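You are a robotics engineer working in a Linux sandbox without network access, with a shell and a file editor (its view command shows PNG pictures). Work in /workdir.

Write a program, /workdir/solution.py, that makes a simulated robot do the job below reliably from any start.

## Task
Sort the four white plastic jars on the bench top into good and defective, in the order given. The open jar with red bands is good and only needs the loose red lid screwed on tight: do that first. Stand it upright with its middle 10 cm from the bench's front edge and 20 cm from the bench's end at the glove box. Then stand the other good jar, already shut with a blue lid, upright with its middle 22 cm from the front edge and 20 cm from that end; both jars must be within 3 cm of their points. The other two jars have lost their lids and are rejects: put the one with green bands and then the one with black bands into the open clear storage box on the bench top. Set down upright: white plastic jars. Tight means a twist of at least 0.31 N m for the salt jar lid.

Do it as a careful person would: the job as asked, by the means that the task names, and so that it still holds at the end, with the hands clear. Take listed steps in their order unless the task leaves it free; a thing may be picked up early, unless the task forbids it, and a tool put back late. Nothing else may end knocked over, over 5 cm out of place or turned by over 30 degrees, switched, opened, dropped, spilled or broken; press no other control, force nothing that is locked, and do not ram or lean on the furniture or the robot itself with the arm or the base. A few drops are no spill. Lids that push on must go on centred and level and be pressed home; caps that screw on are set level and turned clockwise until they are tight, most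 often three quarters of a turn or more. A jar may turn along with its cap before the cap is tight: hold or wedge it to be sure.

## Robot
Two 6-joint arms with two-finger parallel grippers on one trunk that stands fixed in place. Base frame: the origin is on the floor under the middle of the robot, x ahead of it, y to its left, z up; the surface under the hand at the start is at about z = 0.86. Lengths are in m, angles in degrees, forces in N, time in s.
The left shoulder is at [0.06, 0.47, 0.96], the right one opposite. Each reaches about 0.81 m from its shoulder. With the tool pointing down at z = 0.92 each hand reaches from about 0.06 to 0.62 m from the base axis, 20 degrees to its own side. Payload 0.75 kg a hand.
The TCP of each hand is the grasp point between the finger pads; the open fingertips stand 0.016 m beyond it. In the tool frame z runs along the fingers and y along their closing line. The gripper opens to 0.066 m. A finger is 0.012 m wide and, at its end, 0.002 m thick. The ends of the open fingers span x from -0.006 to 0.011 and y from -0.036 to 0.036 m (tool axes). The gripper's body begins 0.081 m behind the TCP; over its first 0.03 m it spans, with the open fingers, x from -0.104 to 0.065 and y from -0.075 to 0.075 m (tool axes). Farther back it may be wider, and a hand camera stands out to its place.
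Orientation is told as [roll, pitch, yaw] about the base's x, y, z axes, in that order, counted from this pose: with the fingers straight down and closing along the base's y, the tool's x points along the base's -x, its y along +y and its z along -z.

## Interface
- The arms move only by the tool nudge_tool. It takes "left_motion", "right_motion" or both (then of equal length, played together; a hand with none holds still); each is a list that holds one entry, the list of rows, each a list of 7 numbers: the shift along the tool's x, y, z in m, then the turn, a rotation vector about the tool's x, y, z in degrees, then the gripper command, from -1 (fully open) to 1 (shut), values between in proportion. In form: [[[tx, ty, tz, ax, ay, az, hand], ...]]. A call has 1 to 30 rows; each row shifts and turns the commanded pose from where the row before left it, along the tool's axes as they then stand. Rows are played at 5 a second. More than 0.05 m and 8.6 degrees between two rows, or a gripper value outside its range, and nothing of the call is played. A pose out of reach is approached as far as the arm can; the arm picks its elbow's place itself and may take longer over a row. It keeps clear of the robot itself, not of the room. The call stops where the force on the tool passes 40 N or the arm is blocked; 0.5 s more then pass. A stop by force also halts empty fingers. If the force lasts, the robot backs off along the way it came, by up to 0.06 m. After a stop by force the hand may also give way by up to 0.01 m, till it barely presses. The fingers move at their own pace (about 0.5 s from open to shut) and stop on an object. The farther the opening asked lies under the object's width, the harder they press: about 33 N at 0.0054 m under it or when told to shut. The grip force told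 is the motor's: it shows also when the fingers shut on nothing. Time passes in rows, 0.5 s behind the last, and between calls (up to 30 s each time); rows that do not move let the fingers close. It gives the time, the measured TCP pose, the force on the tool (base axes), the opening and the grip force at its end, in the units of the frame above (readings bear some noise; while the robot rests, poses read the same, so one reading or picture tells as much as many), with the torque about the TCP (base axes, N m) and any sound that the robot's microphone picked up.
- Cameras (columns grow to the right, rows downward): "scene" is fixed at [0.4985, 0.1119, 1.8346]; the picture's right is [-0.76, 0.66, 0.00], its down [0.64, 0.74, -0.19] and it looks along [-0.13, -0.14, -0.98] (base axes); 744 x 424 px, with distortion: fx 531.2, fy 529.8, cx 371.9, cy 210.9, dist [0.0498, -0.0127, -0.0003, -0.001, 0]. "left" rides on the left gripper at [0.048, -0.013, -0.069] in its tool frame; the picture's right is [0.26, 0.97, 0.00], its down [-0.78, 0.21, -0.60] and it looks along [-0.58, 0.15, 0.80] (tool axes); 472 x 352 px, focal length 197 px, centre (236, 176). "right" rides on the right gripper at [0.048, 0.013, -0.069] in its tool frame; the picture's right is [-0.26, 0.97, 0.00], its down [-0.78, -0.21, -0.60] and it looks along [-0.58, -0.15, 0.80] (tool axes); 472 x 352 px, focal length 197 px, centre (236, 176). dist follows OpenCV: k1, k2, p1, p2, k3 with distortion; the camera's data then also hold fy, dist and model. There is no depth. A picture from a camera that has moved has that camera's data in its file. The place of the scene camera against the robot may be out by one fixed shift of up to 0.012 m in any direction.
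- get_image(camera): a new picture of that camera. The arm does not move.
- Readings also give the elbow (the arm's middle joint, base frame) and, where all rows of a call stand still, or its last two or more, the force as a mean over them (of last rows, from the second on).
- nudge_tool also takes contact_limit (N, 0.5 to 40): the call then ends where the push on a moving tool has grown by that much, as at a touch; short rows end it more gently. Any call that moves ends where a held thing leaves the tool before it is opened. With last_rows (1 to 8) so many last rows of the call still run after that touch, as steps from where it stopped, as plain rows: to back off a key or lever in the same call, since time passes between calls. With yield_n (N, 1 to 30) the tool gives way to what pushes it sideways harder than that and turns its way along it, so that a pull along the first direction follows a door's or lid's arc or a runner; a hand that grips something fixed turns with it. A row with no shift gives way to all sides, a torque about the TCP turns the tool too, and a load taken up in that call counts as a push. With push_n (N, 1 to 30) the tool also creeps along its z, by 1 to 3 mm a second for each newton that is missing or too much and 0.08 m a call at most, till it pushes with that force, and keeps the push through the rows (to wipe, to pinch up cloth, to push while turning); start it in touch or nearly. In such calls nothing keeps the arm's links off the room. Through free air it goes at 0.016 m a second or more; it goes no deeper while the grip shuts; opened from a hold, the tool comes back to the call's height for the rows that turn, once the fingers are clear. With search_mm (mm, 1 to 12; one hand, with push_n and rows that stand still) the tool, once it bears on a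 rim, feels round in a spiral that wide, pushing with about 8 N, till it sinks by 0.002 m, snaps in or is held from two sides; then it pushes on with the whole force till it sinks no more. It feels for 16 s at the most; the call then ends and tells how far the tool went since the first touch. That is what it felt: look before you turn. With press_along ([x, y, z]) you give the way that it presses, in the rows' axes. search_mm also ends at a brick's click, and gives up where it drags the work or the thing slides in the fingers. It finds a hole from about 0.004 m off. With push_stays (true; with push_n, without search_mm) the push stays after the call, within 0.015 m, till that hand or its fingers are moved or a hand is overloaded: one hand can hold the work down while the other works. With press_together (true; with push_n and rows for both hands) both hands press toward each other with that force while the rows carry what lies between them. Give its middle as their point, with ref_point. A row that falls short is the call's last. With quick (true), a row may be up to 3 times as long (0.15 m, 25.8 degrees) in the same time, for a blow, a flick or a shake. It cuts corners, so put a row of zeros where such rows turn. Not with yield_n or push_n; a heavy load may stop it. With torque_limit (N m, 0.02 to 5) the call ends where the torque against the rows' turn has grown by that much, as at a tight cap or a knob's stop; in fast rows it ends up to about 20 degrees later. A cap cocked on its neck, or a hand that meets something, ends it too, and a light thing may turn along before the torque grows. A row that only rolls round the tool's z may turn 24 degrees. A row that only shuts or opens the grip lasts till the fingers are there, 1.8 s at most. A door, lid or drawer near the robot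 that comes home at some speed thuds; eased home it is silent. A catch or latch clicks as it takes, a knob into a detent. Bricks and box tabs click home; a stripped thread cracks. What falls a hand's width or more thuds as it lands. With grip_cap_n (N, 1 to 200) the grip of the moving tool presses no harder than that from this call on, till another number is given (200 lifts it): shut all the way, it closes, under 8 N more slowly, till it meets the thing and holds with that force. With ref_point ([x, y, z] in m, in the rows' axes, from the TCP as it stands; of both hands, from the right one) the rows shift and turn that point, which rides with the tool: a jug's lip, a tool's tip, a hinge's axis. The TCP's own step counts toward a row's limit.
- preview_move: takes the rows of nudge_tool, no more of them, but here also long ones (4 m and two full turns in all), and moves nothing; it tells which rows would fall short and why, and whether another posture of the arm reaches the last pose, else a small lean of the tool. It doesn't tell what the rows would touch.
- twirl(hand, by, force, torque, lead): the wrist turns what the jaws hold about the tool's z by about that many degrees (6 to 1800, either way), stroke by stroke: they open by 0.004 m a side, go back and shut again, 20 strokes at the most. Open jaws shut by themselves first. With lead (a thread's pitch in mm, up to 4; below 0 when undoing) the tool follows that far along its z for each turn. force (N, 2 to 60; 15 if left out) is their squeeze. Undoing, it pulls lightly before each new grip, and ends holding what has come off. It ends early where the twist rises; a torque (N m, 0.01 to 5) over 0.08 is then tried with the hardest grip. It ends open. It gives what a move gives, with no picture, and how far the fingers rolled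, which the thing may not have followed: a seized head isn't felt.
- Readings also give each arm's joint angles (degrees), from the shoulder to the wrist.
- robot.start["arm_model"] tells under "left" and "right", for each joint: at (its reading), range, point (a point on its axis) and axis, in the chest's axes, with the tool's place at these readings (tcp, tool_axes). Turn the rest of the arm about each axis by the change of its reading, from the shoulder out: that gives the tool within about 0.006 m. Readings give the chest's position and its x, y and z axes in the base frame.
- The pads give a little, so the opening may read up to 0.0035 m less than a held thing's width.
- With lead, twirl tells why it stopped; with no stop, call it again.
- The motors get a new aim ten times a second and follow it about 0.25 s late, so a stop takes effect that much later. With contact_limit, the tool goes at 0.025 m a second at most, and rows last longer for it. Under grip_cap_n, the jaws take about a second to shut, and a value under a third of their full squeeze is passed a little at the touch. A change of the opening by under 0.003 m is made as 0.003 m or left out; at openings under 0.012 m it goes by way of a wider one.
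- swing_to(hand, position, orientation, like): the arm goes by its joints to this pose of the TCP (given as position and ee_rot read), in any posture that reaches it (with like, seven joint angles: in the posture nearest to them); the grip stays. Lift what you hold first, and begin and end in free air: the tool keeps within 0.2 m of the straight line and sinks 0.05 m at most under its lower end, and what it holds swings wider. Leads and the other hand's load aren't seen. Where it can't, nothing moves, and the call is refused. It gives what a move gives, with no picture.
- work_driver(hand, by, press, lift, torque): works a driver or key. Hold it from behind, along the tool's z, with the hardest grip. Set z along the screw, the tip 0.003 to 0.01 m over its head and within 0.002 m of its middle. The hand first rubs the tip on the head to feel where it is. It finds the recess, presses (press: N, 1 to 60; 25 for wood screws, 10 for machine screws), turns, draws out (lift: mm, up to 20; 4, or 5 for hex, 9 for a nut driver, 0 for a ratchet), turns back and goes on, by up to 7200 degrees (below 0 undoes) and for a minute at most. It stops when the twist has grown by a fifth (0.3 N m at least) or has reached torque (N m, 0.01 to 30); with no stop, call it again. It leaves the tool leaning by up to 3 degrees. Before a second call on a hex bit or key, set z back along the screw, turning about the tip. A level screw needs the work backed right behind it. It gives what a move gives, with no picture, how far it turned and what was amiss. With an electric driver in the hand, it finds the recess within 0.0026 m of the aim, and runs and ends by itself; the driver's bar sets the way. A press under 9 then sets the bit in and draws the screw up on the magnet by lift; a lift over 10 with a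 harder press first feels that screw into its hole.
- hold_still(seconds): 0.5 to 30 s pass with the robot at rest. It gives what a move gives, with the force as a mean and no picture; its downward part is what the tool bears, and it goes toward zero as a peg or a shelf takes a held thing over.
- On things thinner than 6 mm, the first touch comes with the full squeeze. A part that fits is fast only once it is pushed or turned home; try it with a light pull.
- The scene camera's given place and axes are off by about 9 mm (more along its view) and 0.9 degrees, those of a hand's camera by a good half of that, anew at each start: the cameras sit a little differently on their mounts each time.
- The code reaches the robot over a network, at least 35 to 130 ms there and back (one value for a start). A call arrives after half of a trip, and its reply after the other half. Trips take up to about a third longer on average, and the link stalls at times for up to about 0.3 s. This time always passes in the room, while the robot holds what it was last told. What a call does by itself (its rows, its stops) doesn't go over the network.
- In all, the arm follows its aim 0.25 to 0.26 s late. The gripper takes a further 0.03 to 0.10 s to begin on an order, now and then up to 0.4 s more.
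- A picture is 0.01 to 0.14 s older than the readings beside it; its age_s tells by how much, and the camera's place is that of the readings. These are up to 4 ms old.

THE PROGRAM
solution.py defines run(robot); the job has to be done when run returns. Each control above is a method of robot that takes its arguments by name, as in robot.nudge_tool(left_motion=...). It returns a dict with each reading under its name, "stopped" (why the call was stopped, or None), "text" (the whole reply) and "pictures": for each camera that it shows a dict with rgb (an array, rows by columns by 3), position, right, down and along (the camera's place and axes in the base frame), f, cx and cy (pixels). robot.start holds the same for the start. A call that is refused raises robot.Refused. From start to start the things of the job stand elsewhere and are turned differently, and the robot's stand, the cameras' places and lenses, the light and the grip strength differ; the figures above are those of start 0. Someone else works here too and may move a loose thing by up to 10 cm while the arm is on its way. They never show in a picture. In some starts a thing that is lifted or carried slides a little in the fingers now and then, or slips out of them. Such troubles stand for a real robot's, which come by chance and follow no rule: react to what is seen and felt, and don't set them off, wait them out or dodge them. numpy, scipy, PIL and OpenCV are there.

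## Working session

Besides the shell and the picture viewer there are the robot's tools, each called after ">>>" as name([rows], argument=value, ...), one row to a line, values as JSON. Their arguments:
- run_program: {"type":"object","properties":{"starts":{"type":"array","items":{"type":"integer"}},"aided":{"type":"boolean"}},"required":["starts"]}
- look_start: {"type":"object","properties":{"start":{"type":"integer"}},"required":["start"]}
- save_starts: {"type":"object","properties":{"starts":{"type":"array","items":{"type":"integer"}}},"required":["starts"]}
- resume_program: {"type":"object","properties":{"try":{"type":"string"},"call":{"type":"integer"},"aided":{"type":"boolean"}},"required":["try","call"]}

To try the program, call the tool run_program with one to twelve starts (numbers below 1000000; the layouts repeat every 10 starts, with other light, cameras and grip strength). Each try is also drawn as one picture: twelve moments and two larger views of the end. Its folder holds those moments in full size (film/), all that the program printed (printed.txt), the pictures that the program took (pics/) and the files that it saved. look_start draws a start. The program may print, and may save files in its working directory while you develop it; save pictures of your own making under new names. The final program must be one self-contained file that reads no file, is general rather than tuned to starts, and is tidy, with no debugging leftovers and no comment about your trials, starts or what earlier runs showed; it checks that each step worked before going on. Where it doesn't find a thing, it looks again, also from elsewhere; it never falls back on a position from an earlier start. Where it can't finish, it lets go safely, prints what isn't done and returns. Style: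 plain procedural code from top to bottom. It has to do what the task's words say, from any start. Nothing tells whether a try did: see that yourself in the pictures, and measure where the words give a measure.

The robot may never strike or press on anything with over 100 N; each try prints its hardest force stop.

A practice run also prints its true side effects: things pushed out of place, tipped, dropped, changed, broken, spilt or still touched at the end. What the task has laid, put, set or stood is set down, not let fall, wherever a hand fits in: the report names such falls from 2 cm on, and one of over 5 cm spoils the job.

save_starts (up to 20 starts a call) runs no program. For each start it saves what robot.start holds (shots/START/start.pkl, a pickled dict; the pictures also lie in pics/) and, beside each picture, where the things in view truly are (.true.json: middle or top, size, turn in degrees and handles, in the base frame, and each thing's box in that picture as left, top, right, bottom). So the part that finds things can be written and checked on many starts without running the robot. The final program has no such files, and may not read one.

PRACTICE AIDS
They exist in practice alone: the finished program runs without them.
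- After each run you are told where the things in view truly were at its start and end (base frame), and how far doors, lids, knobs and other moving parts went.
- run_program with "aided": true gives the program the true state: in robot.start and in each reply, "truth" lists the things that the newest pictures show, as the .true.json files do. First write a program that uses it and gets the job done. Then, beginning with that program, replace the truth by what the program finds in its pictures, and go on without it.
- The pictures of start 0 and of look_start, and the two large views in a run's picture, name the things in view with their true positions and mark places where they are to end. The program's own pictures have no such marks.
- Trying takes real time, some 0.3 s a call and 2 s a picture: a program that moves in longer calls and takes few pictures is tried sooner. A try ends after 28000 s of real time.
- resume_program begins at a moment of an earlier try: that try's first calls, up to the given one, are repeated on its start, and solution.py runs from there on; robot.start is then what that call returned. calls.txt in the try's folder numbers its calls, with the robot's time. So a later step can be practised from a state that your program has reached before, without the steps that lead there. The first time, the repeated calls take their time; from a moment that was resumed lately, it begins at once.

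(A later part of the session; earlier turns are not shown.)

```bash
cd /workdir; cat src/h_plan.py src/i_handle.py src/k_job.py
```

```text
# ---------------------------------------------------------------- planning grips and ways

GRIP_POINT = np.array([0.003, 0.0, 0.006])
LID_GRIP, BODY_GRIP, NECK_GRIP = 0.0135, 0.054, 0.087
HOVER = 0.07
TILTS, BENDS, HEADINGS = np.array([0, 15, 30, 45, 60, 72, 82]) * DEG, np.array([1, -1]), np.arange(-180, 180, 10) * DEG


def grip_height(world, name):
    """Jars are taken by the neck or the lid, but by the body while the lid lies loose on them."""
    return LID_GRIP if name == "lid" else BODY_GRIP if world["lids"].get(name) == LID_LOOSE else NECK_GRIP


def grip_joints(world, hand, point, tilt, heading, bend, back=0.0):
    """The joint vectors that have the point between the fingers, or that far ahead of them."""
    axes = aim(tilt, heading)
    return true_joints(world, hand, point - axes @ (GRIP_POINT + back * UP), axes, bend)


def strain(world, hand, q, skip, margin=1.0, other=None):
    """A cost for coming close to things, to a straight elbow or to a straight wrist; infinite within the margin."""
    gap = clearance(world, hand, q, skip, home(other_hand(hand)) if other is None else other)
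    elbow, wrist = q[..., 2], np.abs(q[..., 4])
    cost = np.maximum(0.03 - gap, 0) * 60 + np.maximum(62 * DEG - elbow, 0) * 5 + np.maximum(40 * DEG - wrist, 0) * 2
    allowed = (gap > 0.012 * margin) & (wrist > 15 * DEG * margin) & (elbow > (20 + 20 * margin) * DEG)
    return np.where(allowed, cost + 0.1 * np.abs(q[..., 3]) + 0.05 * np.abs(q[..., 5]), np.inf)


def grip_costs(world, hand, name, foot, margin=1.0):
    """The cost of gripping the thing at this place, for each tilt, bend of the wrist and heading."""
    tilt, bend, heading = np.meshgrid(TILTS, BENDS, HEADINGS, indexing="ij")
    point = foot + grip_height(world, name) * UP
    q = np.array([grip_joints(world, hand, point + lift * UP, tilt, heading, bend, back)
                  for lift, back in ((0, 0), (0, HOVER / 2), (0, HOVER), (0.125 if in_box(world, foot) else 0.03, 0))])
    skip = (name, "salt") if foot[2] > BENCH_Z + 0.05 else (name,)
    slant = (1.5 if name == "lid" else 0.4) * tilt + 2 * (tilt > 75 * DEG)
    return strain(world, hand, q, skip, margin).max(axis=0) + slant


def route(world, name, start, end):
    """Points for the foot of a carried thing: low over the bare bench, higher where flat things may lie,
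    and round jars where that is shorter than over them. Also the share of the way at each point."""
    span = length((end - start)[:2])
    shares = np.linspace(0, 1, int(span / 0.012) + 2)
    aside = np.cross(UP, end - start) / (span + 1e-6)
    routes = []
    for swerve in (0, 0.03, -0.03, 0.06, -0.06, 0.1, -0.1, 0.14, -0.14):
        points = start + shares[:, None] * (end - start) + np.sin(np.pi * shares)[:, None] * swerve * aside
        points[:, 2] = BENCH_Z
        depth = from_corner(world, points)[:, 0]
        blocked = (room_gaps(world, points + 0.008 * UP, 0.03, (name,)) < 0.012) | in_box(world, points)
        lift = np.where(blocked, BOX[2] + 0.02, np.where(depth > 0.24, 0.045, 0.022))
        points[:, 2] += (lift - 2 * length(points[:, None] - points)).max(axis=1)
        steps = length(np.diff(points[:, :2], axis=0))
        routes.append((steps @ (1 + 20 * lift[1:] + 10 * (depth[1:] < 0.035)), points))
    points = min(routes, key=lambda entry: entry[0])[1]
    rise, fall = (np.linspace(a, b, int(length(b - a) / 0.012) + 2) for a, b in ((start, points[0]), (points[-1], end)))
    return np.r_[rise[:-1], points, fall[1:]], np.r_[np.zeros(len(rise) - 1), shares, np.ones(len(fall) - 1)]


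def plan_carry(world, hand, name, start, pick_costs, targets, margin=1.0):
    """The cheapest way to carry the thing from the start to one of the targets, or None."""
    plans = []
    swings = wrap(HEADINGS - HEADINGS[:, None])
    for target in targets if np.isfinite(pick_costs).any() else ():
        put_costs = grip_costs(world, hand, name, target, margin)
        costs = pick_costs[..., None] + put_costs[..., None, :] + 0.2 * np.abs(swings)
        feet, shares = route(world, name, start, target)
        for index in np.argsort(costs, axis=None)[:min(200, np.isfinite(costs).sum())]:
            t, b, first, last = grip = np.unravel_index(index, costs.shape)
            if plans and costs[grip] > min(plan["cost"] for plan in plans):
                break
            headings = HEADINGS[first] + shares * swings[first, last]
            path = grip_joints(world, hand, feet + grip_height(world, name) * UP, TILTS[t], headings, BENDS[b])
            worst = strain(world, hand, path[shares < 1], (name,), margin).max()
            if np.isfinite(worst) and np.abs(np.diff(path, axis=0)).max() < 25 * DEG:
                plans.append({"cost": costs[grip] + worst, "hand": hand, "pick": (t, b, first), "put": (t, b, last),
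                              "target": target, "path": path[:np.argmax(shares == 1) + 1]})
                if len(plans) % 3 == 0:
                    break
    return min(plans, key=lambda plan: plan["cost"], default=None)


def plan_move(world, name, start, targets, margin=1.0):
    """The cheapest way for either hand to take the thing from the start to one of the targets, or None."""
    plans = [plan_carry(world, hand, name, start, grip_costs(world, hand, name, start, margin), targets, margin)
             for hand in HANDS]
    return min(filter(None, plans), key=lambda plan: plan["cost"], default=None)


def free_spots(world, name, near, room=0.045):
    """Places on the bare front of the bench with that much room around the thing, the nearest to near first."""
    offsets = np.stack(np.meshgrid(np.arange(0.06, 0.23, 0.02), np.arange(-0.8, -0.1, 0.02)), axis=-1).reshape(-1, 2)
    spots = np.c_[to_base(world, offsets), np.full(len(offsets), BENCH_Z)]
    spots = spots[(room_gaps(world, spots + 0.008 * UP, 0.03, (name,)) > room) & ~in_box(world, spots)]
    return spots[np.argsort(length(spots[:, :2] - near[:2]))]


def plan_next_move(world, name, targets):
    """A move to one of the targets, or else to a free spot from which a second move gets there.
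    The margins are cut only where nothing else works."""
    if not targets:
        raise Trouble(f"there is no room for {TITLES[name]} where it is to go")
    start = place_of(world, name)
    spots = free_spots(world, name, (start + np.mean(targets, axis=0) + [0.6, 0, 0]) / 4)
    for margin, some_spots in ((1.0, spots[:90:6]), (1.0, spots[90::12]), (0.75, spots[::9]), (0.55, spots[::9])):
        best = plan_move(world, name, start, targets, margin)
        if best is not None and best["cost"] < 3.5:
            return best
        choices = [(best["cost"], best)] if best else []
        for spot in some_spots:
            first = plan_move(world, name, start, [spot], margin)
            second = first and plan_move(world, name, spot, targets)
            if second:
                choices.append((max(first["cost"], second["cost"]) + 1, dict(first, halfway=True)))
                if len(choices) > 3:
                    break
        if choices:
            return min(choices, key=lambda choice: choice[0])[1]
    raise Trouble(f"no way to move {TITLES[name]}")


def targets_for(world, name, goal):
    """Where the thing's foot may go. The goal is "mouth" for the salt jar's, "box", or a place on the bench."""
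    if not isinstance(goal, str):
        return [goal] if room_gaps(world, goal + 0.008 * UP, 0.03, (name,)) > 0.004 else []
    if goal == "mouth":
        return [place_of(world, "salt") + LID_LOOSE * UP]
    origin, axes = pose_in(world, world["slot"]["box"])
    others = [place_of(world, other) for other in things(world) if other in JARS and other != name]
    others = [other for other in others if in_box(world, other)]
    rows = (-0.075, -0.045, 0.045, 0.075) + ((-0.015, 0.015) if others else ())
    spots = [origin + axes @ (x, y, BOX_FLOOR) for y in rows for x in (-0.015, 0, 0.015)]
    return [spot for spot in spots if all(length(spot - other) > 0.08 for other in others)]


# ---------------------------------------------------------------- picking up and putting down

def move_to(world, hand, tcp, axes, within, tries=8):
    stopped = slide(world, hand, tcp, axes, 0.012) or settle(world, hand, within, tries) or relax(world, hand)
    if stopped:
        raise Trouble(f"the {hand} hand was stopped: {stopped}")


def reach_for(world, hand, name, offset, tilt, heading, bend, stages=(HOVER, 0.04, 0.0)):
    """Brings the open fingers round the point at that offset from the thing's foot, with a look before each stage."""
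    planned, axes = place_of(world, name), aim(tilt, heading)
    travel(world, hand, grip_joints(world, hand, planned + offset, tilt, heading, bend, stages[0]))
    for back in stages[1:]:
        if not inspect(world, hand, name):
            raise Lost(name)
        if length(place_of(world, name) - planned) > 0.012:
            raise Trouble(f"{TITLES[name]} has been moved")
        foot, lean = pose_in(world, world["slot"][name])
        move_to(world, hand, foot + lean @ offset - axes @ (GRIP_POINT + back * UP), axes, 0.0012)


def back_off(world, hand):
    """Opens the hand and draws it back along its fingers, as far as the arm allows."""
    set_grip(world, hand, FULL_OPENING)
    tcp, axes = tool_now(world, hand)
    for back in (HOVER, 0.05, 0.03):
        if np.isfinite(line(world, hand, tcp - back * axes[:, 2], axes)).all():
            slide(world, hand, tcp - back * axes[:, 2] + 0.003 * UP, axes)
            return


def pick_up(world, name, hand, grip):
    tilt, bend, heading = TILTS[grip[0]], BENDS[grip[1]], HEADINGS[grip[2]]
    park(world, other_hand(hand))
    reach_for(world, hand, name, grip_height(world, name) * UP, tilt, heading, bend)
    set_grip(world, hand, 0, LIGHT_SQUEEZE if name in REJECTS else FULL_SQUEEZE)
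    if not 0.038 < world["opening"][hand] < 0.063:
        raise Trouble(f"the fingers did not close on {TITLES[name]}")
    tcp, axes = tool_now(world, hand)
    frame = aim(tilt, 0) @ aim(tilt, heading).T @ axes
    height = grip_height(world, name)
    point = frame @ axes.T @ (place_of(world, name) + height * UP - tcp)
    add_unknowns(world, "held", [point[0], 0, point[2], 0, 0, 0], [1e-3] * 6)
    forget(world, name)
    world["held"] = {"name": name, "hand": hand, "frame": frame, "grip": grip, "height": height, "measured": False}
    hold_at(world, held_pose(world)[0] + 0.022 * UP, 0.003)


def in_hand(world):
    """The held thing's foot and axes, counted from the TCP in axes that were level when it was gripped."""
    point, lean = pose_in(world, world["slot"]["held"])
    return point - world["held"]["height"] * lean[:, 2], lean


def held_pose(world):
    """The held thing's foot and axes in the base frame."""
    tcp, axes = tool_now(world, world["held"]["hand"])
    foot, lean = in_hand(world)
    level = axes @ world["held"]["frame"].T
    return tcp + level @ foot, level @ lean


def hold_at(world, target, within, tries=8):
    """Moves the held thing straight to where it is upright with its foot at the target."""
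    foot, lean = in_hand(world)
    level = turn(2, HEADINGS[world["held"]["grip"][2]]) @ lean.T
    move_to(world, world["held"]["hand"], target - level @ foot, level @ world["held"]["frame"], within, tries)


def carry(world, goal):
    """Carries the held thing to over its goal, and on if the goal has been moved meanwhile.
    Returns the target for its foot."""
    name, hand = world["held"]["name"], world["held"]["hand"]
    for leg in range(4):
        watch_box(world)
        inspect(world, "scene")
        wanted = "salt" if leg and isinstance(goal, str) and goal == "mouth" else None
        if not inspect(world, hand, wanted) and wanted:
            raise Lost(wanted)
        foot, targets = held_pose(world)[0], targets_for(world, name, goal)
        below = [target for target in targets if length((target - foot)[:2]) < 0.014]
        if leg and below:
            return min(below, key=lambda target: length(target - foot))
        costs = np.full((len(TILTS), len(BENDS), len(HEADINGS)), np.inf)
        costs[world["held"]["grip"]] = 0
        plan = plan_carry(world, hand, name, foot, costs, targets, 0.4)
        if plan is None:
            break
        stopped = follow(world, hand, plan["path"][1:])
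        if stopped:
            raise Trouble(f"the {hand} hand was stopped: {stopped}")
        world["held"]["grip"] = plan["put"]
        hold_at(world, np.r_[plan["target"][:2], held_pose(world)[0][2]], 0.004)
    raise Trouble(f"no way to carry {TITLES[name]}")


def sink(world, target, short):
    """Lowers the held thing to the target without forcing it. Returns whether its foot ends less than short over it."""
    hold_at(world, target, short, tries=0)
    return held_pose(world)[0][2] < target[2] + short


def seat_lid(world, mouth, attempt):
    """Lowers the held lid over the jar's neck. Where it meets the rim, it is lifted and tried a little aside,
    along a spiral that widens with each attempt. Returns whether it is on."""
    for k in range(7):
        aside = 0.00025 * (3 + attempt) * np.sqrt(k) * turn(2, 2.4 * k + attempt)[:, 0]
        hold_at(world, mouth + aside + 0.0135 * UP, 0.0007)
        if sink(world, mouth + aside + 0.005 * UP, 0.0035) and sink(world, mouth + aside - 0.001 * UP, 0.005):
            return True
        hold_at(world, mouth + aside + 0.016 * UP, 0.003, tries=0)
    hold_at(world, mouth + 0.04 * UP, 0.003)
    return False


def stand_down(world, target):
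    """Lowers the held thing until it stands at the target."""
    hold_at(world, target + 0.016 * UP, 0.002)
    inspect(world, world["held"]["hand"])
    hold_at(world, target + 0.005 * UP, 0.003, tries=2)
    return sink(world, target - 0.002 * UP, 0.018)


def put_down(world, goal):
    """Sets the held thing down at its goal, lets go slowly, and looks whether it stands there."""
    name, hand = world["held"]["name"], world["held"]["hand"]
    for attempt in range(5):
        target = carry(world, goal)
        capping = target[2] > BENCH_Z + 0.05
        if seat_lid(world, target, attempt) if capping else stand_down(world, target):
            break
    else:
        raise Trouble(f"{TITLES[name]} does not go all the way down")
    foot = held_pose(world)[0]
    world["held"] = None
    if capping:
        name, world["lids"]["salt"], world["screwed"] = "salt", LID_LOOSE, 0.0
    note_place(world, name, foot)
    if in_box(world, foot):
        world["boxed"][name] = foot, spot_of(world, "box")
    for opening in world["opening"][hand] + np.array([-0.0005, 0.0027]):
        set_grip(world, hand, opening)
    back_off(world, hand)
    if not inspect(world, hand, name) and not (name in world["boxed"] and look_into_box(world, hand, name)):
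        raise Lost(name)


def look_into_box(world, hand, name):
    """Looks at a jar in the box from up to three other sides. Returns whether it was seen standing there."""
    tilt, heading = (grid.ravel() for grid in np.meshgrid(TILTS[:3], HEADINGS[::3]))
    choices = grip_joints(world, hand, place_of(world, name) + 0.17 * UP, tilt, heading, 1)
    costs = strain(world, hand, choices, ())
    for k in np.argsort(costs)[:min(3, np.isfinite(costs).sum())]:
        travel(world, hand, choices[k])
        if inspect(world, hand, name):
            return True
    return False


def bring(world, name, goal):
    """Takes the thing to its goal, by way of a free spot if no hand reaches both places."""
    for _ in range(3):
        plan = plan_next_move(world, name, targets_for(world, name, goal))
        pick_up(world, name, plan["hand"], plan["pick"])
        put_down(world, plan["target"] if "halfway" in plan else goal)
        if "halfway" not in plan:
            return
    raise Trouble(f"no way to move {TITLES[name]}")


# ---------------------------------------------------------------- the job

def cap(world):
    if "salt" not in world["lids"]:
        make_room(world, 0.92)
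        bring(world, "lid", "mouth")
    if world["lids"]["salt"] == LID_LOOSE:
        make_room(world, 0.75)
        tighten(world)


def stand(world, name, from_front):
    goal = np.r_[to_base(world, (from_front, -0.20)), BENCH_Z]
    if length(place_of(world, name) - goal) > 0.015:
        bring(world, name, goal)
    if length(place_of(world, name) - goal) > 0.015:
        raise Trouble(f"{TITLES[name]} is off its point")


def reject(world, name):
    if not in_box(world, place_of(world, name)):
        bring(world, name, "box")
    if not in_box(world, place_of(world, name)):
        raise Trouble(f"{TITLES[name]} is not in the box")


def missing(world):
    return [name for name in JARS + ("box",) + ("lid",) * ("salt" not in world["lids"]) if name not in things(world)]


def find_everything(world):
    """Looks for all that has no known place. Until it is tight, the red lid may be on its jar or off it."""
    if missing(world) or world["corner"] is None:
        survey(world, missing(world))
    if {"salt", "lid"} & set(missing(world)) and world["lids"].get("salt") != LID_SHUT:
        if world["lids"].pop("salt", None) is None:
            world["lids"]["salt"] = LID_LOOSE
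        for name in ("salt", "lid"):
            forget(world, name)
        survey(world, missing(world))
    if world["corner"] is None:
        raise Trouble("the bench's corner is not to be seen")
    if missing(world):
        raise Lost(missing(world)[0])


def free_hands(world):
    """Sets down what is held, opens both hands and parks them, the higher hand first."""
    held = world["held"]
    if held:
        for spot in free_spots(world, held["name"], held_pose(world)[0], 0.03)[:60:10]:
            try:
                put_down(world, spot)
            except Trouble:
                pass
            if not world["held"]:
                break
        else:
            (tcp, axes), foot = tool_now(world, held["hand"]), held_pose(world)[0]
            world["held"] = None
            slide(world, held["hand"], tcp + (BENCH_Z - foot[2]) * UP, axes, contact_limit=15)
    for hand in sorted(HANDS, key=lambda hand: -tool_now(world, hand)[0][2]):
        if world["grip"][hand] > -1 or tool_now(world, hand)[0][2] < BENCH_Z + 0.13:
            back_off(world, hand)
        try:
            park(world, hand)
        except Trouble as trouble:
            print(f"Could not park: {trouble}.")


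def persist(world, step, *arguments):
    """Tries a step up to five times, with free hands and a fresh look after each failure. Returns whether it worked."""
    for _ in range(5):
        try:
            find_everything(world)
            step(world, *arguments)
            return True
        except Lost as lost:
            print(f"Lost sight of {TITLES[lost.args[0]]}.")
            free_hands(world)
            if lost.args[0] in world["boxed"]:
                print("It was let go on the box's floor, but is not seen standing there.")
            else:
                forget(world, lost.args[0])
        except Trouble as trouble:
            print(f"Trouble: {trouble}.")
            free_hands(world)
            inspect(world, "scene")
    return False


def run(robot):
    world = new_world(robot)
    steps = [("screwing the red lid on tight", cap),
             ("standing the jar with red bands on its point", stand, "salt", 0.10),
             ("standing the jar with the blue lid on its point", stand, "blue", 0.22),
             ("putting the jar with green bands into the box", reject, "green"),
             ("putting the jar with black bands into the box", reject, "black")]
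    for _ in range(2):
        for number, (_, step, *arguments) in enumerate(steps):
            if not persist(world, step, *arguments):
                print("Not done: " + "; ".join(entry[0] for entry in steps[number:]) + ".")
                return
        free_hands(world)
        inspect(world, "scene")
    print("Done.")
```

```bash
cd /workdir; grep -n "41[0-9]\.[0-9]\|42[0-3]\.[0-9]" runs/039_start518/calls.txt | cut -c1-200 | head -30; ls runs/039_start518/pics | sed -n 66,80p; ls *.py; cat pm.py
```

```text
356:356 410.9 s nudge_tool
357:357 411.9 s nudge_tool
358:358 412.7 s nudge_tool
359:359 412.8 s get_image
360:360 414.0 s hold_still
361:361 414.1 s get_image
362:362 414.2 s get_image
363:363 414.9 s get_image
364:364 417.3 s nudge_tool
365:365 418.9 s nudge_tool
366:366 420.6 s nudge_tool
367:367 421.8 s swing_to
368:368 423.1 s swing_to
194_scene.png
196_scene.json
196_scene.png
197_scene.json
197_scene.png
198_left.json
198_left.png
202_scene.json
202_scene.png
204_scene.json
204_scene.png
205_scene.json
205_scene.png
206_left.json
206_left.png
an1.py
an10.py
an2.py
an3.py
an4.py
an5.py
an6.py
an7.py
an8.py
an9.py
chk.py
dbg.py
exp.py
inj.py
kin.py
mont.py
off.py
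pm.py
sheet.py
solution.py
t1.py
t10.py
t11.py
t12.py
t13.py
t14.py
t2.py
t20.py
t3.py
t4.py
t5.py
t6.py
t7.py
t8.py
t9.py
tidy1.py
vis0.py
import cv2,numpy as np,sys
# pm.py RUNDIR name name ... (program's own pictures)
d='/workdir/runs/'+sys.argv[1]+'/pics/'
def g(n):
    i=cv2.imread(d+n+'.png'); i=i[:,88:656] if 'scene' in n else i[::-1,::-1]; i=cv2.resize(i,(472,352),interpolation=cv2.INTER_AREA); cv2.putText(i,n,(5,20),0,.6,(0,255,255),2); return i
ims=[g(n) for n in sys.argv[2:]]; k=3 if len(ims)!=4 else 2; ims+=[ims[0]*0]*(-len(ims)%k)
cv2.imwrite('/workdir/tmp/a.png',np.vstack([np.hstack(ims[i:i+k]) for i in range(0,len(ims),k)]))
```

```bash
cd /workdir; cat src/c_vis.py
```

```text
# ---------------------------------------------------------------- the estimate

def add_unknowns(world, name, value, spread):
    """Gives the name a fresh set of unknowns; what was measured under its earlier set stays as it is."""
    count = len(world["x"])
    world["slot"][name] = np.arange(count, count + len(value))
    world["x"] = np.r_[world["x"], value]
    world["prior"] = np.r_[world["prior"], value]
    world["spread"] = np.r_[world["spread"], spread]


def in_box(world, places, margin=0.0):
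    if "box" not in world["slot"]:
        return np.zeros(np.shape(places)[:-1], bool)
    origin, axes = pose_in(world, world["slot"]["box"])
    return (np.abs((places[..., :2] - origin[:2]) @ axes[:2, :2]) < np.array(BOX[:2]) + margin).all(axis=-1)


def standing_at(world, place):
    """The foot of a thing that stands at the place (x, y), on the bench or in the box."""
    return np.r_[place[:2], BENCH_Z + BOX_FLOOR * in_box(world, place)]


def note_place(world, name, place, spread=0.01, gripped=False):
    """Notes a thing as standing upright near the place (x, y), the box with its yaw as a third number.
    A gripped jar may lean a little."""
    if name == "box":
        pose, play = [place[0], place[1], BENCH_Z, 0, 0, place[2]], np.array([0, 0, 0, 6 * spread])
    else:
        pose, play = np.r_[standing_at(world, place), 0, 0, 0], gripped * np.array([0.001, 0.03, 0.03, 0])
    add_unknowns(world, name, pose, np.r_[spread, spread, play + 1e-5])


def forget(world, name):
    """Gives up the thing's place, but for a hint where to point the cameras."""
    if name in world["slot"]:
        world["last seen"][name] = place_of(world, name)
        del world["slot"][name]


def pose_in(world, slot):
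    return world["x"][slot[:3]], from_vector(world["x"][slot[3:]])


def place_of(world, name):
    return world["x"][world["slot"][name][:3]]


def spot_of(world, name):
    """The thing's x, y and yaw."""
    return world["x"][world["slot"][name][[0, 1, 5]]]


def things(world):
    return [name for name in JARS + ("lid", "box") if name in world["slot"]]


def camera_pose(world, view, errors=None):
    """The view's camera in the base frame.
    A view that has a frame is told from the TCP instead, with that frame as the tool's axes."""
    camera = view["camera"]
    errors = world["x"][world["slot"][camera]] if errors is None else errors
    place, axes = world["mount"][camera]
    place, axes = place + errors[..., -6:-3], from_vector(errors[..., -3:]) @ axes
    if camera == "scene":
        return place, axes
    tcp, tool = (0, view["frame"]) if "frame" in view else true_tool(world, camera, view["q"], errors)[:2]
    return tcp + apply(tool, place), tool @ axes


def project(view, pose, points):
    """Pixels and depths of the points."""
    local = (points - pose[0]) @ pose[1]
    depth = local[..., 2]
    x, y = local[..., 0] / np.maximum(depth, 1e-3), local[..., 1] / np.maximum(depth, 1e-3)
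    if view["dist"] is not None:
        k1, k2, p1, p2, k3 = view["dist"]
        r2 = np.minimum(x * x + y * y, 1.5)
        gain = 1 + r2 * (k1 + r2 * (k2 + r2 * k3))
        x, y = x * gain + 2 * p1 * x * y + p2 * (r2 + 2 * x * x), y * gain + p1 * (r2 + 2 * y * y) + 2 * p2 * x * y
    return np.stack([x, y], axis=-1) * view["focal"] + view["centre"], depth


def linearise(world, view, edges):
    """Pixels of the edges' model points, the unknowns that they hang on, and their slopes by those unknowns
    and by a small shift and turn of the camera."""
    own = world["slot"][view["camera"]]
    places, frames = camera_pose(world, view, world["x"][own] + 1e-5 * np.eye(len(own) + 1, len(own), -1))
    chain = np.c_[places[1:] - places[0], to_vector(frames[1:] @ frames[0].T)].T / 1e-5
    pose = places[0], frames[0]
    unknowns = np.concatenate([own] + [edge["slot"] for edge in edges])
    pixels, by_unknown, by_camera = [], [], []
    for number, edge in enumerate(edges):
        origin, axes = pose_in(world, edge["slot"])
        arms = edge["points"] @ axes.T
        local = (origin + arms - pose[0]) @ pose[1]
        across = pose[1].T[:2] - (local[:, :2] / local[:, 2:])[..., None] * pose[1][:, 2]
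        by_point = across * view["focal"][:, None] / local[:, 2, None, None]
        camera = -np.concatenate([by_point, np.cross((origin + arms - pose[0])[:, None], by_point)], axis=2)
        slope = np.zeros((len(arms), 2, len(unknowns)))
        slope[..., :len(own)] = camera @ chain
        first = len(own) + 6 * number
        slope[..., first:first + 6] = np.concatenate([by_point, np.cross(arms[:, None], by_point)], axis=2)
        pixels.append(project(view, pose, origin + arms)[0])
        by_unknown.append(slope)
        by_camera.append(camera)
    return np.concatenate(pixels), unknowns, np.concatenate(by_unknown), np.concatenate(by_camera)


def evidence(world, view, edges, tolerance=0.6):
    """What the edges measured in one view say about the unknowns, as a matrix and vector of normal equations."""
    matrix, vector = np.zeros((len(world["x"]),) * 2), np.zeros(len(world["x"]))
    if not edges:
        return matrix, vector
    pixels, unknowns, slope, by_camera = linearise(world, view, edges)
    normals, found, trust = (np.concatenate([edge[key] for edge in edges]) for key in ("normals", "found", "trust"))
    miss = ((found - pixels) * normals).sum(axis=1)
    rows = (normals[..., None] * np.concatenate([slope, by_camera], axis=2)).sum(axis=1)
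    weight = trust / (1 + (miss / tolerance) ** 2)
    full, side = rows.T @ (rows * weight[:, None]), rows.T @ (weight * miss)
    wobble = np.r_[[3e-4] * 3, [1e-3] * 3] * (0.3 if "frame" in view or view["camera"] == "scene" else 1)
    share = full[:-6, -6:] @ np.linalg.inv(full[-6:, -6:] + np.diag(wobble ** -2))
    np.add.at(matrix, np.ix_(unknowns, unknowns), full[:-6, :-6] - share @ full[-6:, :-6])
    np.add.at(vector, unknowns, side[:-6] - share @ side[-6:])
    return matrix, vector


def knowledge(world):
    """The normal equations of the priors and of all views taken in so far."""
    matrix, vector = np.diag(world["spread"] ** -2), (world["prior"] - world["x"]) / world["spread"] ** 2
    for view, edges in world["seen"]:
        more = evidence(world, view, edges)
        matrix, vector = matrix + more[0], vector + more[1]
    return matrix, vector


# ---------------------------------------------------------------- outlines in pictures

def make_view(world, camera, picture):
    """A picture with its camera's data and the colour channels that the things stand out in."""
    rgb = np.asarray(picture["rgb"], np.float32)
    red, green, blue = rgb[..., 0], rgb[..., 1], rgb[..., 2]
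    total = red + green + blue + 30
    light = np.log(total)
    groove = cv2.morphologyEx(light, cv2.MORPH_BLACKHAT, np.ones((5, 5) if camera == "scene" else (9, 9)))
    colour = (rgb.max(axis=2) - rgb.min(axis=2)) / total
    cool = 6 * (blue - (red + green) / 2) / total
    view = {"camera": camera, "dist": picture.get("dist"), "size": np.array(light.shape[::-1]),
            "focal": np.array([picture["f"], picture.get("fy", picture["f"])]),
            "centre": np.array([picture["cx"], picture["cy"]]) - 0.5,
            "channels": {"white": np.log(3 * rgb.max(axis=2) + 30), "collar": light, "bench": cool,
                         "box": 0.6 * light - 1.2 * cool,
                         "dark": -np.log(np.minimum(total, 360) + 45),
                         "red": np.maximum(red - np.maximum(green, blue), 0) / 80,
                         "blue": np.maximum(blue - red, 0) / 80,
                         "green": np.maximum(green - np.maximum(red, blue), 0) / 30,
                         "black": 2 * groove * np.clip(1.5 - 12 * colour, 0, 1)},
            "hidden": np.pad(np.zeros(np.array(light.shape) - 8, np.uint8), 4, constant_values=1)}
    if camera != "scene":
        place, axes = world["mount"][camera]
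        tool = Rotation.from_matrix(np.c_[picture["right"], picture["down"], picture["along"]]).as_matrix() @ axes.T
        tcp = picture["position"] - tool @ place
        view["q"] = joints_near(tcp - world["shoulder"][camera], tool, world["q"][camera])
        view["opening"] = world["opening"][camera]
    hide_robot(world, view)
    mark_pale(world, view)
    return view


def cover(mask, pixels):
    cv2.fillConvexPoly(mask, cv2.convexHull(np.clip(pixels, -2000, 2000).astype(np.int32)), 1)


def mark_pale(world, view):
    """Marks where the background may be brighter than a white jar: the box, and what lies beyond the bench."""
    pose = camera_pose(world, view)
    pixels = np.stack(np.meshgrid(*map(np.arange, view["size"])), axis=-1)
    rays = ((pixels - view["centre"]) / view["focal"]) @ pose[1].T[:2] + pose[1][:, 2]
    view["pale"] = (-rays[..., 2] < 0.3 * length(rays[..., :2])).astype(np.uint8)
    if "box" in world["slot"]:
        origin, axes = pose_in(world, world["slot"]["box"])
        pixels, depths = project(view, pose, origin + solids(world, "box")[0][0] @ axes.T)
        if (depths > 0.01).sum() > 2:
            cover(view["pale"], pixels[depths > 0.01])


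def fingertips(opening):
    return FINGERTIPS + np.array([1, -1])[:, None, None] * np.array([0, opening / 2, 0])


def hide_robot(world, view):
    """Marks the pixels that the arms and the camera's own fingers cover."""
    pose = camera_pose(world, view)
    for hand in HANDS:
        centres, radii = arm_spheres(world, hand, world["q"][hand], world["opening"][hand])
        if hand == view["camera"]:
            centres, radii = centres[FINGER_ROOTS], radii[FINGER_ROOTS]
        pixels, depths = project(view, pose, centres)
        for pixel, depth, radius in zip(pixels, depths, radii):
            if depth > 0.03 and length(pixel - view["centre"]) < 600:
                size = int(view["focal"][0] * radius / depth) + 2
                cv2.circle(view["hidden"], (int(pixel[0]), int(pixel[1])), size, 1, -1)
    if view["camera"] != "scene":
        mount = camera_pose(world, dict(view, frame=np.eye(3)))
        for tip in fingertips(view["opening"]):
            a, b, c, d = project(view, mount, tip)[0]
            a, d = b + 900 * (a - b) / length(a - b), c + 900 * (d - c) / length(d - c)
            corners = np.array([a, b, c, d]).astype(np.int32)
            cv2.fillPoly(view["hidden"], [corners], 1)
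            cv2.polylines(view["hidden"], [corners], False, 1, 7)


def sample(image, pixels):
    return map_coordinates(image, [pixels[..., 1], pixels[..., 0]], order=1, mode="nearest")


def pixel_index(view, pixels):
    columns, rows = (np.clip(pixels[..., k] + 0.5, 0, view["size"][k] - 1).astype(np.int32) for k in (0, 1))
    return rows * int(view["size"][0]) + columns


def in_sight(view, pixels):
    return view["hidden"].take(pixel_index(view, pixels)) == 0


def lathe(profile, count, lift=0.0):
    angles = np.arange(count) * 2 * np.pi / count
    return np.concatenate([np.c_[r * np.cos(angles), r * np.sin(angles), np.full(count, z + lift)] for r, z in profile])


def solids(world, name, count=72):
    """A thing as convex parts: their corner points and the channel that shows their outline."""
    if name == "box":
        corner = lathe([(0.012, 0)], count // 3)
        rim = corner + np.sign(corner + 1e-9) * [BOX[0] - 0.012, BOX[1] - 0.012, 0]
        return [(np.r_[rim * 0.985, rim + BOX[2] * UP], "box")]
    if name == "lid":
        return [(lathe(LID, count), "red")]
    if name in world["lids"]:
        return [(lathe(BODY, count), "white"), (lathe(LID, count, world["lids"][name]), COLOURS[name])]
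    return [(lathe(BODY, count), "white"), (lathe(NECK, count), "white"), (lathe(COLLAR, count), None)]


def outward(pixels, middle):
    along = np.gradient(pixels, axis=0)
    normals = np.c_[along[:, 1], -along[:, 0]] / (length(along)[:, None] + 1e-9)
    return normals * np.sign(((pixels - middle) * normals).sum())


def finger_edges(world, view):
    pose, edges = camera_pose(world, view), []
    stretches = np.linspace(0, 0.9, 16), np.linspace(0.25, 0.75, 6), np.linspace(0.1, 1, 16)
    for tip in fingertips(view["opening"]):
        middle = project(view, pose, tip.mean(axis=0))[0]
        for start, end, shares in zip(tip, tip[1:], stretches):
            points = start + shares[:, None] * (end - start)
            pixels = project(view, pose, points)[0]
            edges.append({"name": "fingers", "slot": world["slot"]["fingers"], "channel": "dark", "depth": 1.0,
                          "points": points, "pixels": pixels, "normals": outward(pixels, middle)})
    return edges


def collar_edges(view, pose, origin, axes):
    """The upper and the lower edge of the near half of an open jar's dark collar, if it is wide enough to show them."""
    toward = (pose[0] - origin) @ axes
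    ways = turn(2, np.arctan2(toward[1], toward[0]) + np.linspace(-70, 70, 20) * DEG)[..., 0]
    points = np.array([NECK[0][0] * ways + COLLAR[1][1] * UP, COLLAR[0][0] * ways + COLLAR[0][1] * UP])
    pixels = project(view, pose, origin + points @ axes.T)[0]
    if length(pixels[1, 10] - pixels[0, 10]) < 2.4:
        return []
    middle = project(view, pose, origin + 0.09 * axes[:, 2])[0]
    return [{"channel": "collar", "points": points[k], "pixels": pixels[k],
             "normals": sign * outward(pixels[k], middle)} for k, sign in enumerate((1, -1))]


def outlines(world, view, names):
    """Points along the things' visible edges, as the estimate expects them in this view."""
    if names == ["fingers"]:
        return finger_edges(world, view)
    pose, parts, collars = camera_pose(world, view), [], []
    pivot = view.get("pivot", 0) * UP
    for name in (names if "frame" in view else things(world)):
        slot = world["slot"]["held" if "frame" in view else name]
        origin, axes = pose_in(world, slot)
        origin = origin - axes @ pivot
        for corners, channel in solids(world, name):
            pixels, depths = project(view, pose, origin + corners @ axes.T)
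            if depths.min() < 0.02:
                continue
            loop = cv2.convexHull(pixels.astype(np.float32), returnPoints=False)[:, 0]
            loop = np.r_[loop, loop[0]]
            way = np.r_[0, np.cumsum(length(np.diff(pixels[loop], axis=0)))]
            stops = np.linspace(0, way[-1], int(np.clip(way[-1] / 2.5, 12, 140)), endpoint=False)
            points = np.stack([np.interp(stops, way, corners[loop, k]) for k in range(3)], axis=1)
            pixels = project(view, pose, origin + points @ axes.T)[0]
            parts.append({"name": name, "slot": slot, "channel": channel, "points": points, "pixels": pixels,
                          "normals": outward(pixels, pixels.mean(axis=0)), "depth": depths.mean()})
            if channel is None:
                collars += [dict(parts[-1], **edge) for edge in collar_edges(view, pose, origin, axes)]
    edges = []
    for part in parts + collars:
        if part["name"] not in names or part["channel"] is None:
            continue
        keep = in_sight(view, part["pixels"])
        on_top = part["channel"] in ("collar", "red", "blue")
        if on_top and part["name"] in world["lids"]:
            keep &= part["points"][:, 2] > world["lids"][part["name"]] + 0.0003
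        for other in parts:
            if other["name"] == part["name"]:
                hides = other is not part and not on_top
            elif other["name"] == "box" and part["channel"] == "collar":
                hides = False
            else:
                hides = other["depth"] < part["depth"] or not (on_top or other["name"] in ("box", "lid"))
            if hides:
                keep &= ((part["pixels"][:, None] - other["pixels"]) * other["normals"]).sum(axis=2).max(axis=1) > 1.5
        if keep.any():
            edges.append(dict(part, points=part["points"][keep] - pivot, pixels=part["pixels"][keep],
                              normals=part["normals"][keep]))
    return edges


def either_way(view, channel, pixels, drop):
    """Before a pale background, a white outline may also be a step up."""
    if channel != "white":
        return drop
    return np.maximum(drop, -0.7 * drop, where=view["pale"].take(pixel_index(view, pixels)) > 0, out=drop)


def measure(view, edges, reach):
    """Looks across each outline point, up to reach pixels either way, for the step from thing to background."""
    steps = np.arange(-reach - 1, reach + 1.01, 0.5)
    middles = (steps[:-3] + steps[3:]) / 2
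    for edge in edges:
        lines = edge["pixels"][:, None] + edge["normals"][:, None] * steps[:, None]
        sideways = (edge["normals"][:, ::-1] * [-1, 1])[:, None]
        values = sum(sample(view["channels"][edge["channel"]], lines + k * sideways) for k in (-1, 0, 1)) / 3
        drop = either_way(view, edge["channel"], edge["pixels"][:, None], values[:, :-3] - values[:, 3:])
        best = np.clip((drop * np.exp(-0.35 * (middles / reach) ** 2)).argmax(axis=1), 1, len(middles) - 2)
        before, peak, after = (drop[np.arange(len(best)), best + k] for k in (-1, 0, 1))
        bend = np.minimum(before - 2 * peak + after, -1e-6)
        offset = middles[best] + 0.5 * np.clip(0.5 * (before - after) / bend, -1, 1)
        edge["found"] = edge["pixels"] + edge["normals"] * offset[:, None]
        edge["trust"] = np.clip(peak / 0.15, 0, 1) * (0.3 if edge["name"] == "box" else 1)
        slack = 1.5 if edge["name"] == "box" else np.clip(0.0006 * view["focal"][0] / edge["depth"], 0.9, 1.5)
        edge["good"] = (np.abs(offset) < slack) & (peak > 0.06)
    return edges


def contrast(view, channel, pixels, normals, blur):
    """How clearly the channel falls outward at the pixels, from -0.5 to 1."""
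    if (channel, blur) not in view["channels"]:
        smooth = cv2.GaussianBlur(view["channels"][channel], (0, 0), blur)
        view["channels"][channel, blur] = [np.pad(slope[1:-1, 1:-1], 1) * blur for slope in np.gradient(smooth)]
    down, right = (slope.take(pixel_index(view, pixels)) for slope in view["channels"][channel, blur])
    drop = (right * normals[..., 0] + down * normals[..., 1]) / -0.08
    return np.clip(either_way(view, channel, pixels, drop), -0.5, 1)


def rough_fit(world, view, names, covariance):
    """Tries many draws from the estimate's uncertainty and moves the estimate to the one that suits the view best."""
    edges = outlines(world, view, names)
    if not edges:
        return
    pixels, unknowns, slope, _ = linearise(world, view, edges)
    root = np.linalg.cholesky(covariance)
    shifts = slope.reshape(-1, len(unknowns)) @ root[unknowns]
    basis, sizes, ways = np.linalg.svd(shifts / np.sqrt(len(pixels)), full_matrices=False)
    loose = sizes > 0.7
    if not loose.any():
        return
    shifts = (basis[:, loose] * sizes[loose] * np.sqrt(len(pixels))).T
    ends = np.cumsum([0] + [len(edge["points"]) for edge in edges])
    random = np.random.default_rng(0)
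    best = np.zeros((1, loose.sum()))
    for width, blur in ((None, 4), (6, 4), (3, 2), (1.5, 2)):
        scatter = 1.3 if width is None else np.minimum(width / sizes[loose], 0.8)
        parents = best[random.integers(len(best), size=2500)]
        draws = np.r_[best, parents + scatter * random.normal(size=parents.shape)]
        moved = pixels + (draws @ shifts).reshape(len(draws), -1, 2)
        score = -0.004 * (draws ** 2).sum(axis=1)
        for edge, a, b in zip(edges, ends, ends[1:]):
            weight = (3 if edge["channel"] == "collar" else 1) / len(pixels)
            score += weight * contrast(view, edge["channel"], moved[:, a:b], edge["normals"], blur).sum(axis=1)
        best = draws[np.argsort(-score)[:12]]
    world["x"] = world["x"] + root @ ways[loose].T @ best[0]


def shares_found(edges):
    """For each thing that is enough in sight, the share of its outline, or of its collar, that was found."""
    groups, shares = {}, {}
    for edge in edges:
        groups.setdefault((edge["name"], edge["channel"] == "collar"), []).extend(edge["good"])
    for (name, collar), good in groups.items():
        if len(good) >= 20:
            shares[name] = max(shares.get(name, 0), np.mean(good) ** (1 + collar))
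    return shares


def take_in(world, view, names, least=0.5):
    """Fits the named things to the view and returns the shares of them that were found.
    The edges of those with more than the least share stay in the estimate."""
    matrix, vector = knowledge(world)
    start = world["x"].copy()
    shares, trusted = {}, list(names)
    for _ in range(2):
        rough_fit(world, view, trusted, np.linalg.inv(matrix))
        for reach in (6, 4, 3, 2, 2):
            edges = measure(view, outlines(world, view, trusted), reach)
            for _ in range(2):
                more = evidence(world, view, edges, reach / 3)
                pull = vector + more[1] - matrix @ (world["x"] - start)
                world["x"] = world["x"] + np.linalg.solve(matrix + more[0], pull)
        edges = measure(view, outlines(world, view, trusted), 2)
        shares.update(shares_found(edges))
        fitting = [name for name in trusted if shares.get(name, 0) > least]
        if fitting and not any(name in shares and name not in fitting for name in trusted):
            bare = {key: value for key, value in view.items() if key not in ("channels", "hidden", "pale")}
            world["seen"].append((bare, [edge for edge in edges if edge["name"] in fitting]))
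            return shares
        world["x"], trusted = start.copy(), fitting
        if not trusted:
            break
    return shares


# ---------------------------------------------------------------- searching for things

def likeness(world, view, name, places):
    """For an array of places (x, y, yaw): how well the thing would fit the view there, and its share in sight."""
    pose = camera_pose(world, view)
    origins = np.c_[places[:, :2], BENCH_Z + BOX_FLOOR * (name != "box") * in_box(world, places)][:, None]
    parts = solids(world, name, 18)
    corners = np.concatenate([points for points, channel in parts if channel == parts[0][1]])
    pixels, depths = project(view, pose, origins + corners @ np.swapaxes(turn(2, places[:, 2]), 1, 2))
    ways = lathe([(1, 0)], 20)[:, :2]
    hull = np.take_along_axis(pixels, (pixels @ ways.T).argmax(axis=1)[..., None], axis=1)
    sides = np.roll(hull, -1, axis=1) - hull
    weights = length(sides)[..., None]
    normals = (sides[..., ::-1] * [1, -1] / (weights + 1e-9))[:, :, None]
    count = 8 if name == "box" else 2
    points = hull[:, :, None] + sides[:, :, None] * ((np.arange(count) + 0.5) / count)[:, None]
    weights = weights * in_sight(view, points) / (weights.sum(axis=1, keepdims=True) * count + 1e-9)
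    weights = weights * (depths.min(axis=1) > 0.03)[:, None, None]
    blur = (1.5 if view["camera"] == "scene" else 2) * (2 if name == "box" else 1)
    score = (contrast(view, parts[0][1], points, normals, blur) * weights).sum(axis=(1, 2))
    sight = weights.sum(axis=(1, 2))
    if name != "box":
        ring = (0.015, 0.016) if name == "lid" else (0.015, 0.096) if name in world["lids"] else (0.0245, 0.077)
        marks = project(view, pose, origins + lathe([ring], 16))[0]
        colour = cv2.dilate(view["channels"][COLOURS[name]], np.ones((3, 3)))
        tint = np.clip(sample(colour, marks) / 0.5, 0, 1) * in_sight(view, marks)
        tint = np.sort(tint, axis=1)[:, 5 if ring[0] > 0.02 else 0:].mean(axis=1)
        score = np.sqrt(np.maximum(score, 0) * tint) * (depths.min(axis=1) > 0.03)
    return score, sight


def suitability(world, views, name, places):
    score, sight = np.sum([likeness(world, view, name, places) for view in views], axis=0)
    return score / np.maximum(sight, 0.35 * len(views) + 0.45)


def from_corner(world, places):
    """The places counted from the bench's corner: away from the front edge, and toward the glove box."""
    return (places[..., :2] - world["corner"][:2]) @ turn(2, world["corner"][2])[:2, :2]


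def to_base(world, offsets):
    return world["corner"][:2] + np.asarray(offsets) @ turn(2, world["corner"][2])[:2, :2].T


def search(world, views, name, near=None, besides=()):
    """The place (x, y, yaw) within the arms' reach where the thing suits the views best, and its score.
    The search can be kept near one place, and away from others."""
    step = 0.016 if name == "box" else 0.006
    yaws = np.arange(0, np.pi, 10 * DEG) if name == "box" else [0.0]
    places = np.stack(np.meshgrid(np.arange(0.2, 0.8, step), np.arange(-0.65, 0.6, step), yaws), axis=-1).reshape(-1, 3)
    keep = np.min([length(places[:, :2] - world["shoulder"][hand][:2]) for hand in HANDS], axis=0) < 0.83
    if world["corner"] is not None:
        depth, across = from_corner(world, places).T
        keep &= (depth > 0.01) & (depth < 0.5) & (across < 0)
    if near is not None:
        keep &= length(places[:, :2] - near[:2]) < 0.13
    for other in besides:
        keep &= length(places[:, :2] - other[:2]) > 6 * step
    places = places[keep]
    inner, skip, twists = np.zeros((1, 3)), [name], np.zeros(1)
    if name == "box":
        inner = np.array([(x, y, 0) for x in (-0.05, 0, 0.05) for y in (-0.1, -0.05, 0, 0.05, 0.1)])
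        skip, twists = [name, *world["boxed"]], np.linspace(-5, 5, 5)
    middles = np.c_[places[:, :2], np.full(len(places), BENCH_Z + 0.01)]
    probes = middles[:, None] + inner @ np.swapaxes(turn(2, places[:, 2]), 1, 2)
    places = places[room_gaps(world, probes, 0.012, skip).min(axis=1) > 0]
    if not len(places):
        return np.zeros(3), 0.0
    around = np.stack(np.meshgrid(np.linspace(-0.5, 0.5, 5), np.linspace(-0.5, 0.5, 5), twists), axis=-1).reshape(-1, 3)
    for step in (step, step / 3, step / 9):
        batches = np.array_split(places, len(places) // 4000 + 1)
        score = np.concatenate([suitability(world, views, name, batch) for batch in batches])
        best = places[np.argsort(-score)[:12]]
        places = (best[:, None] + step * around).reshape(-1, 3)
    return best[0], score.max()


def edge_score(world, views, points, inward):
    """For arrays of lines on the bench top: how clearly bench lies on their inward side and floor on the other."""
    score = sight = 0
    for view in views:
        pose = camera_pose(world, view)
        lines = points - 0.02 * UP * (((points - pose[0]) * inward).sum(axis=-1, keepdims=True) > 0)
        inner, depths = project(view, pose, lines + 0.004 * inward)
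        outer = project(view, pose, lines - 0.004 * inward)[0]
        seen = in_sight(view, inner) & in_sight(view, outer) & (depths > 0.05)
        tint = cv2.GaussianBlur(view["channels"]["bench"], (0, 0), 0.8)
        score = score + (np.clip((sample(tint, inner) - sample(tint, outer)) / 0.2, -1, 1) * seen).sum(axis=-1)
        sight = sight + seen.sum(axis=-1)
    return score / np.maximum(sight, 0.5 * points.shape[-2])


def find_corner(world, views):
    """The bench's corner at the glove box as (x, y, yaw), and the score of the less clear of its two edges."""
    fronts, yaws = (grid.ravel() for grid in np.meshgrid(np.arange(0.15, 0.55, 0.002), np.arange(-10, 10.1, 0.5) * DEG))
    frames = turn(2, yaws)
    origins = np.c_[fronts, np.zeros(len(fronts)), np.full(len(fronts), BENCH_Z)]
    lines = origins[:, None] + np.linspace(-0.6, 0.4, 80)[:, None] * frames[:, None, :, 1]
    front_score = edge_score(world, views, lines, frames[:, None, :, 0])
    origin, frame = origins[front_score.argmax()], frames[front_score.argmax()]
    corners = origin + np.arange(0.1, 0.85, 0.002)[:, None] * frame[:, 1]
    lines = corners[:, None] + np.linspace(0.01, 0.28, 60)[:, None] * frame[:, 0]
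    end_score = edge_score(world, views, lines, -frame[:, 1])
    return np.r_[corners[end_score.argmax(), :2], yaws[front_score.argmax()]], min(front_score.max(), end_score.max())
```

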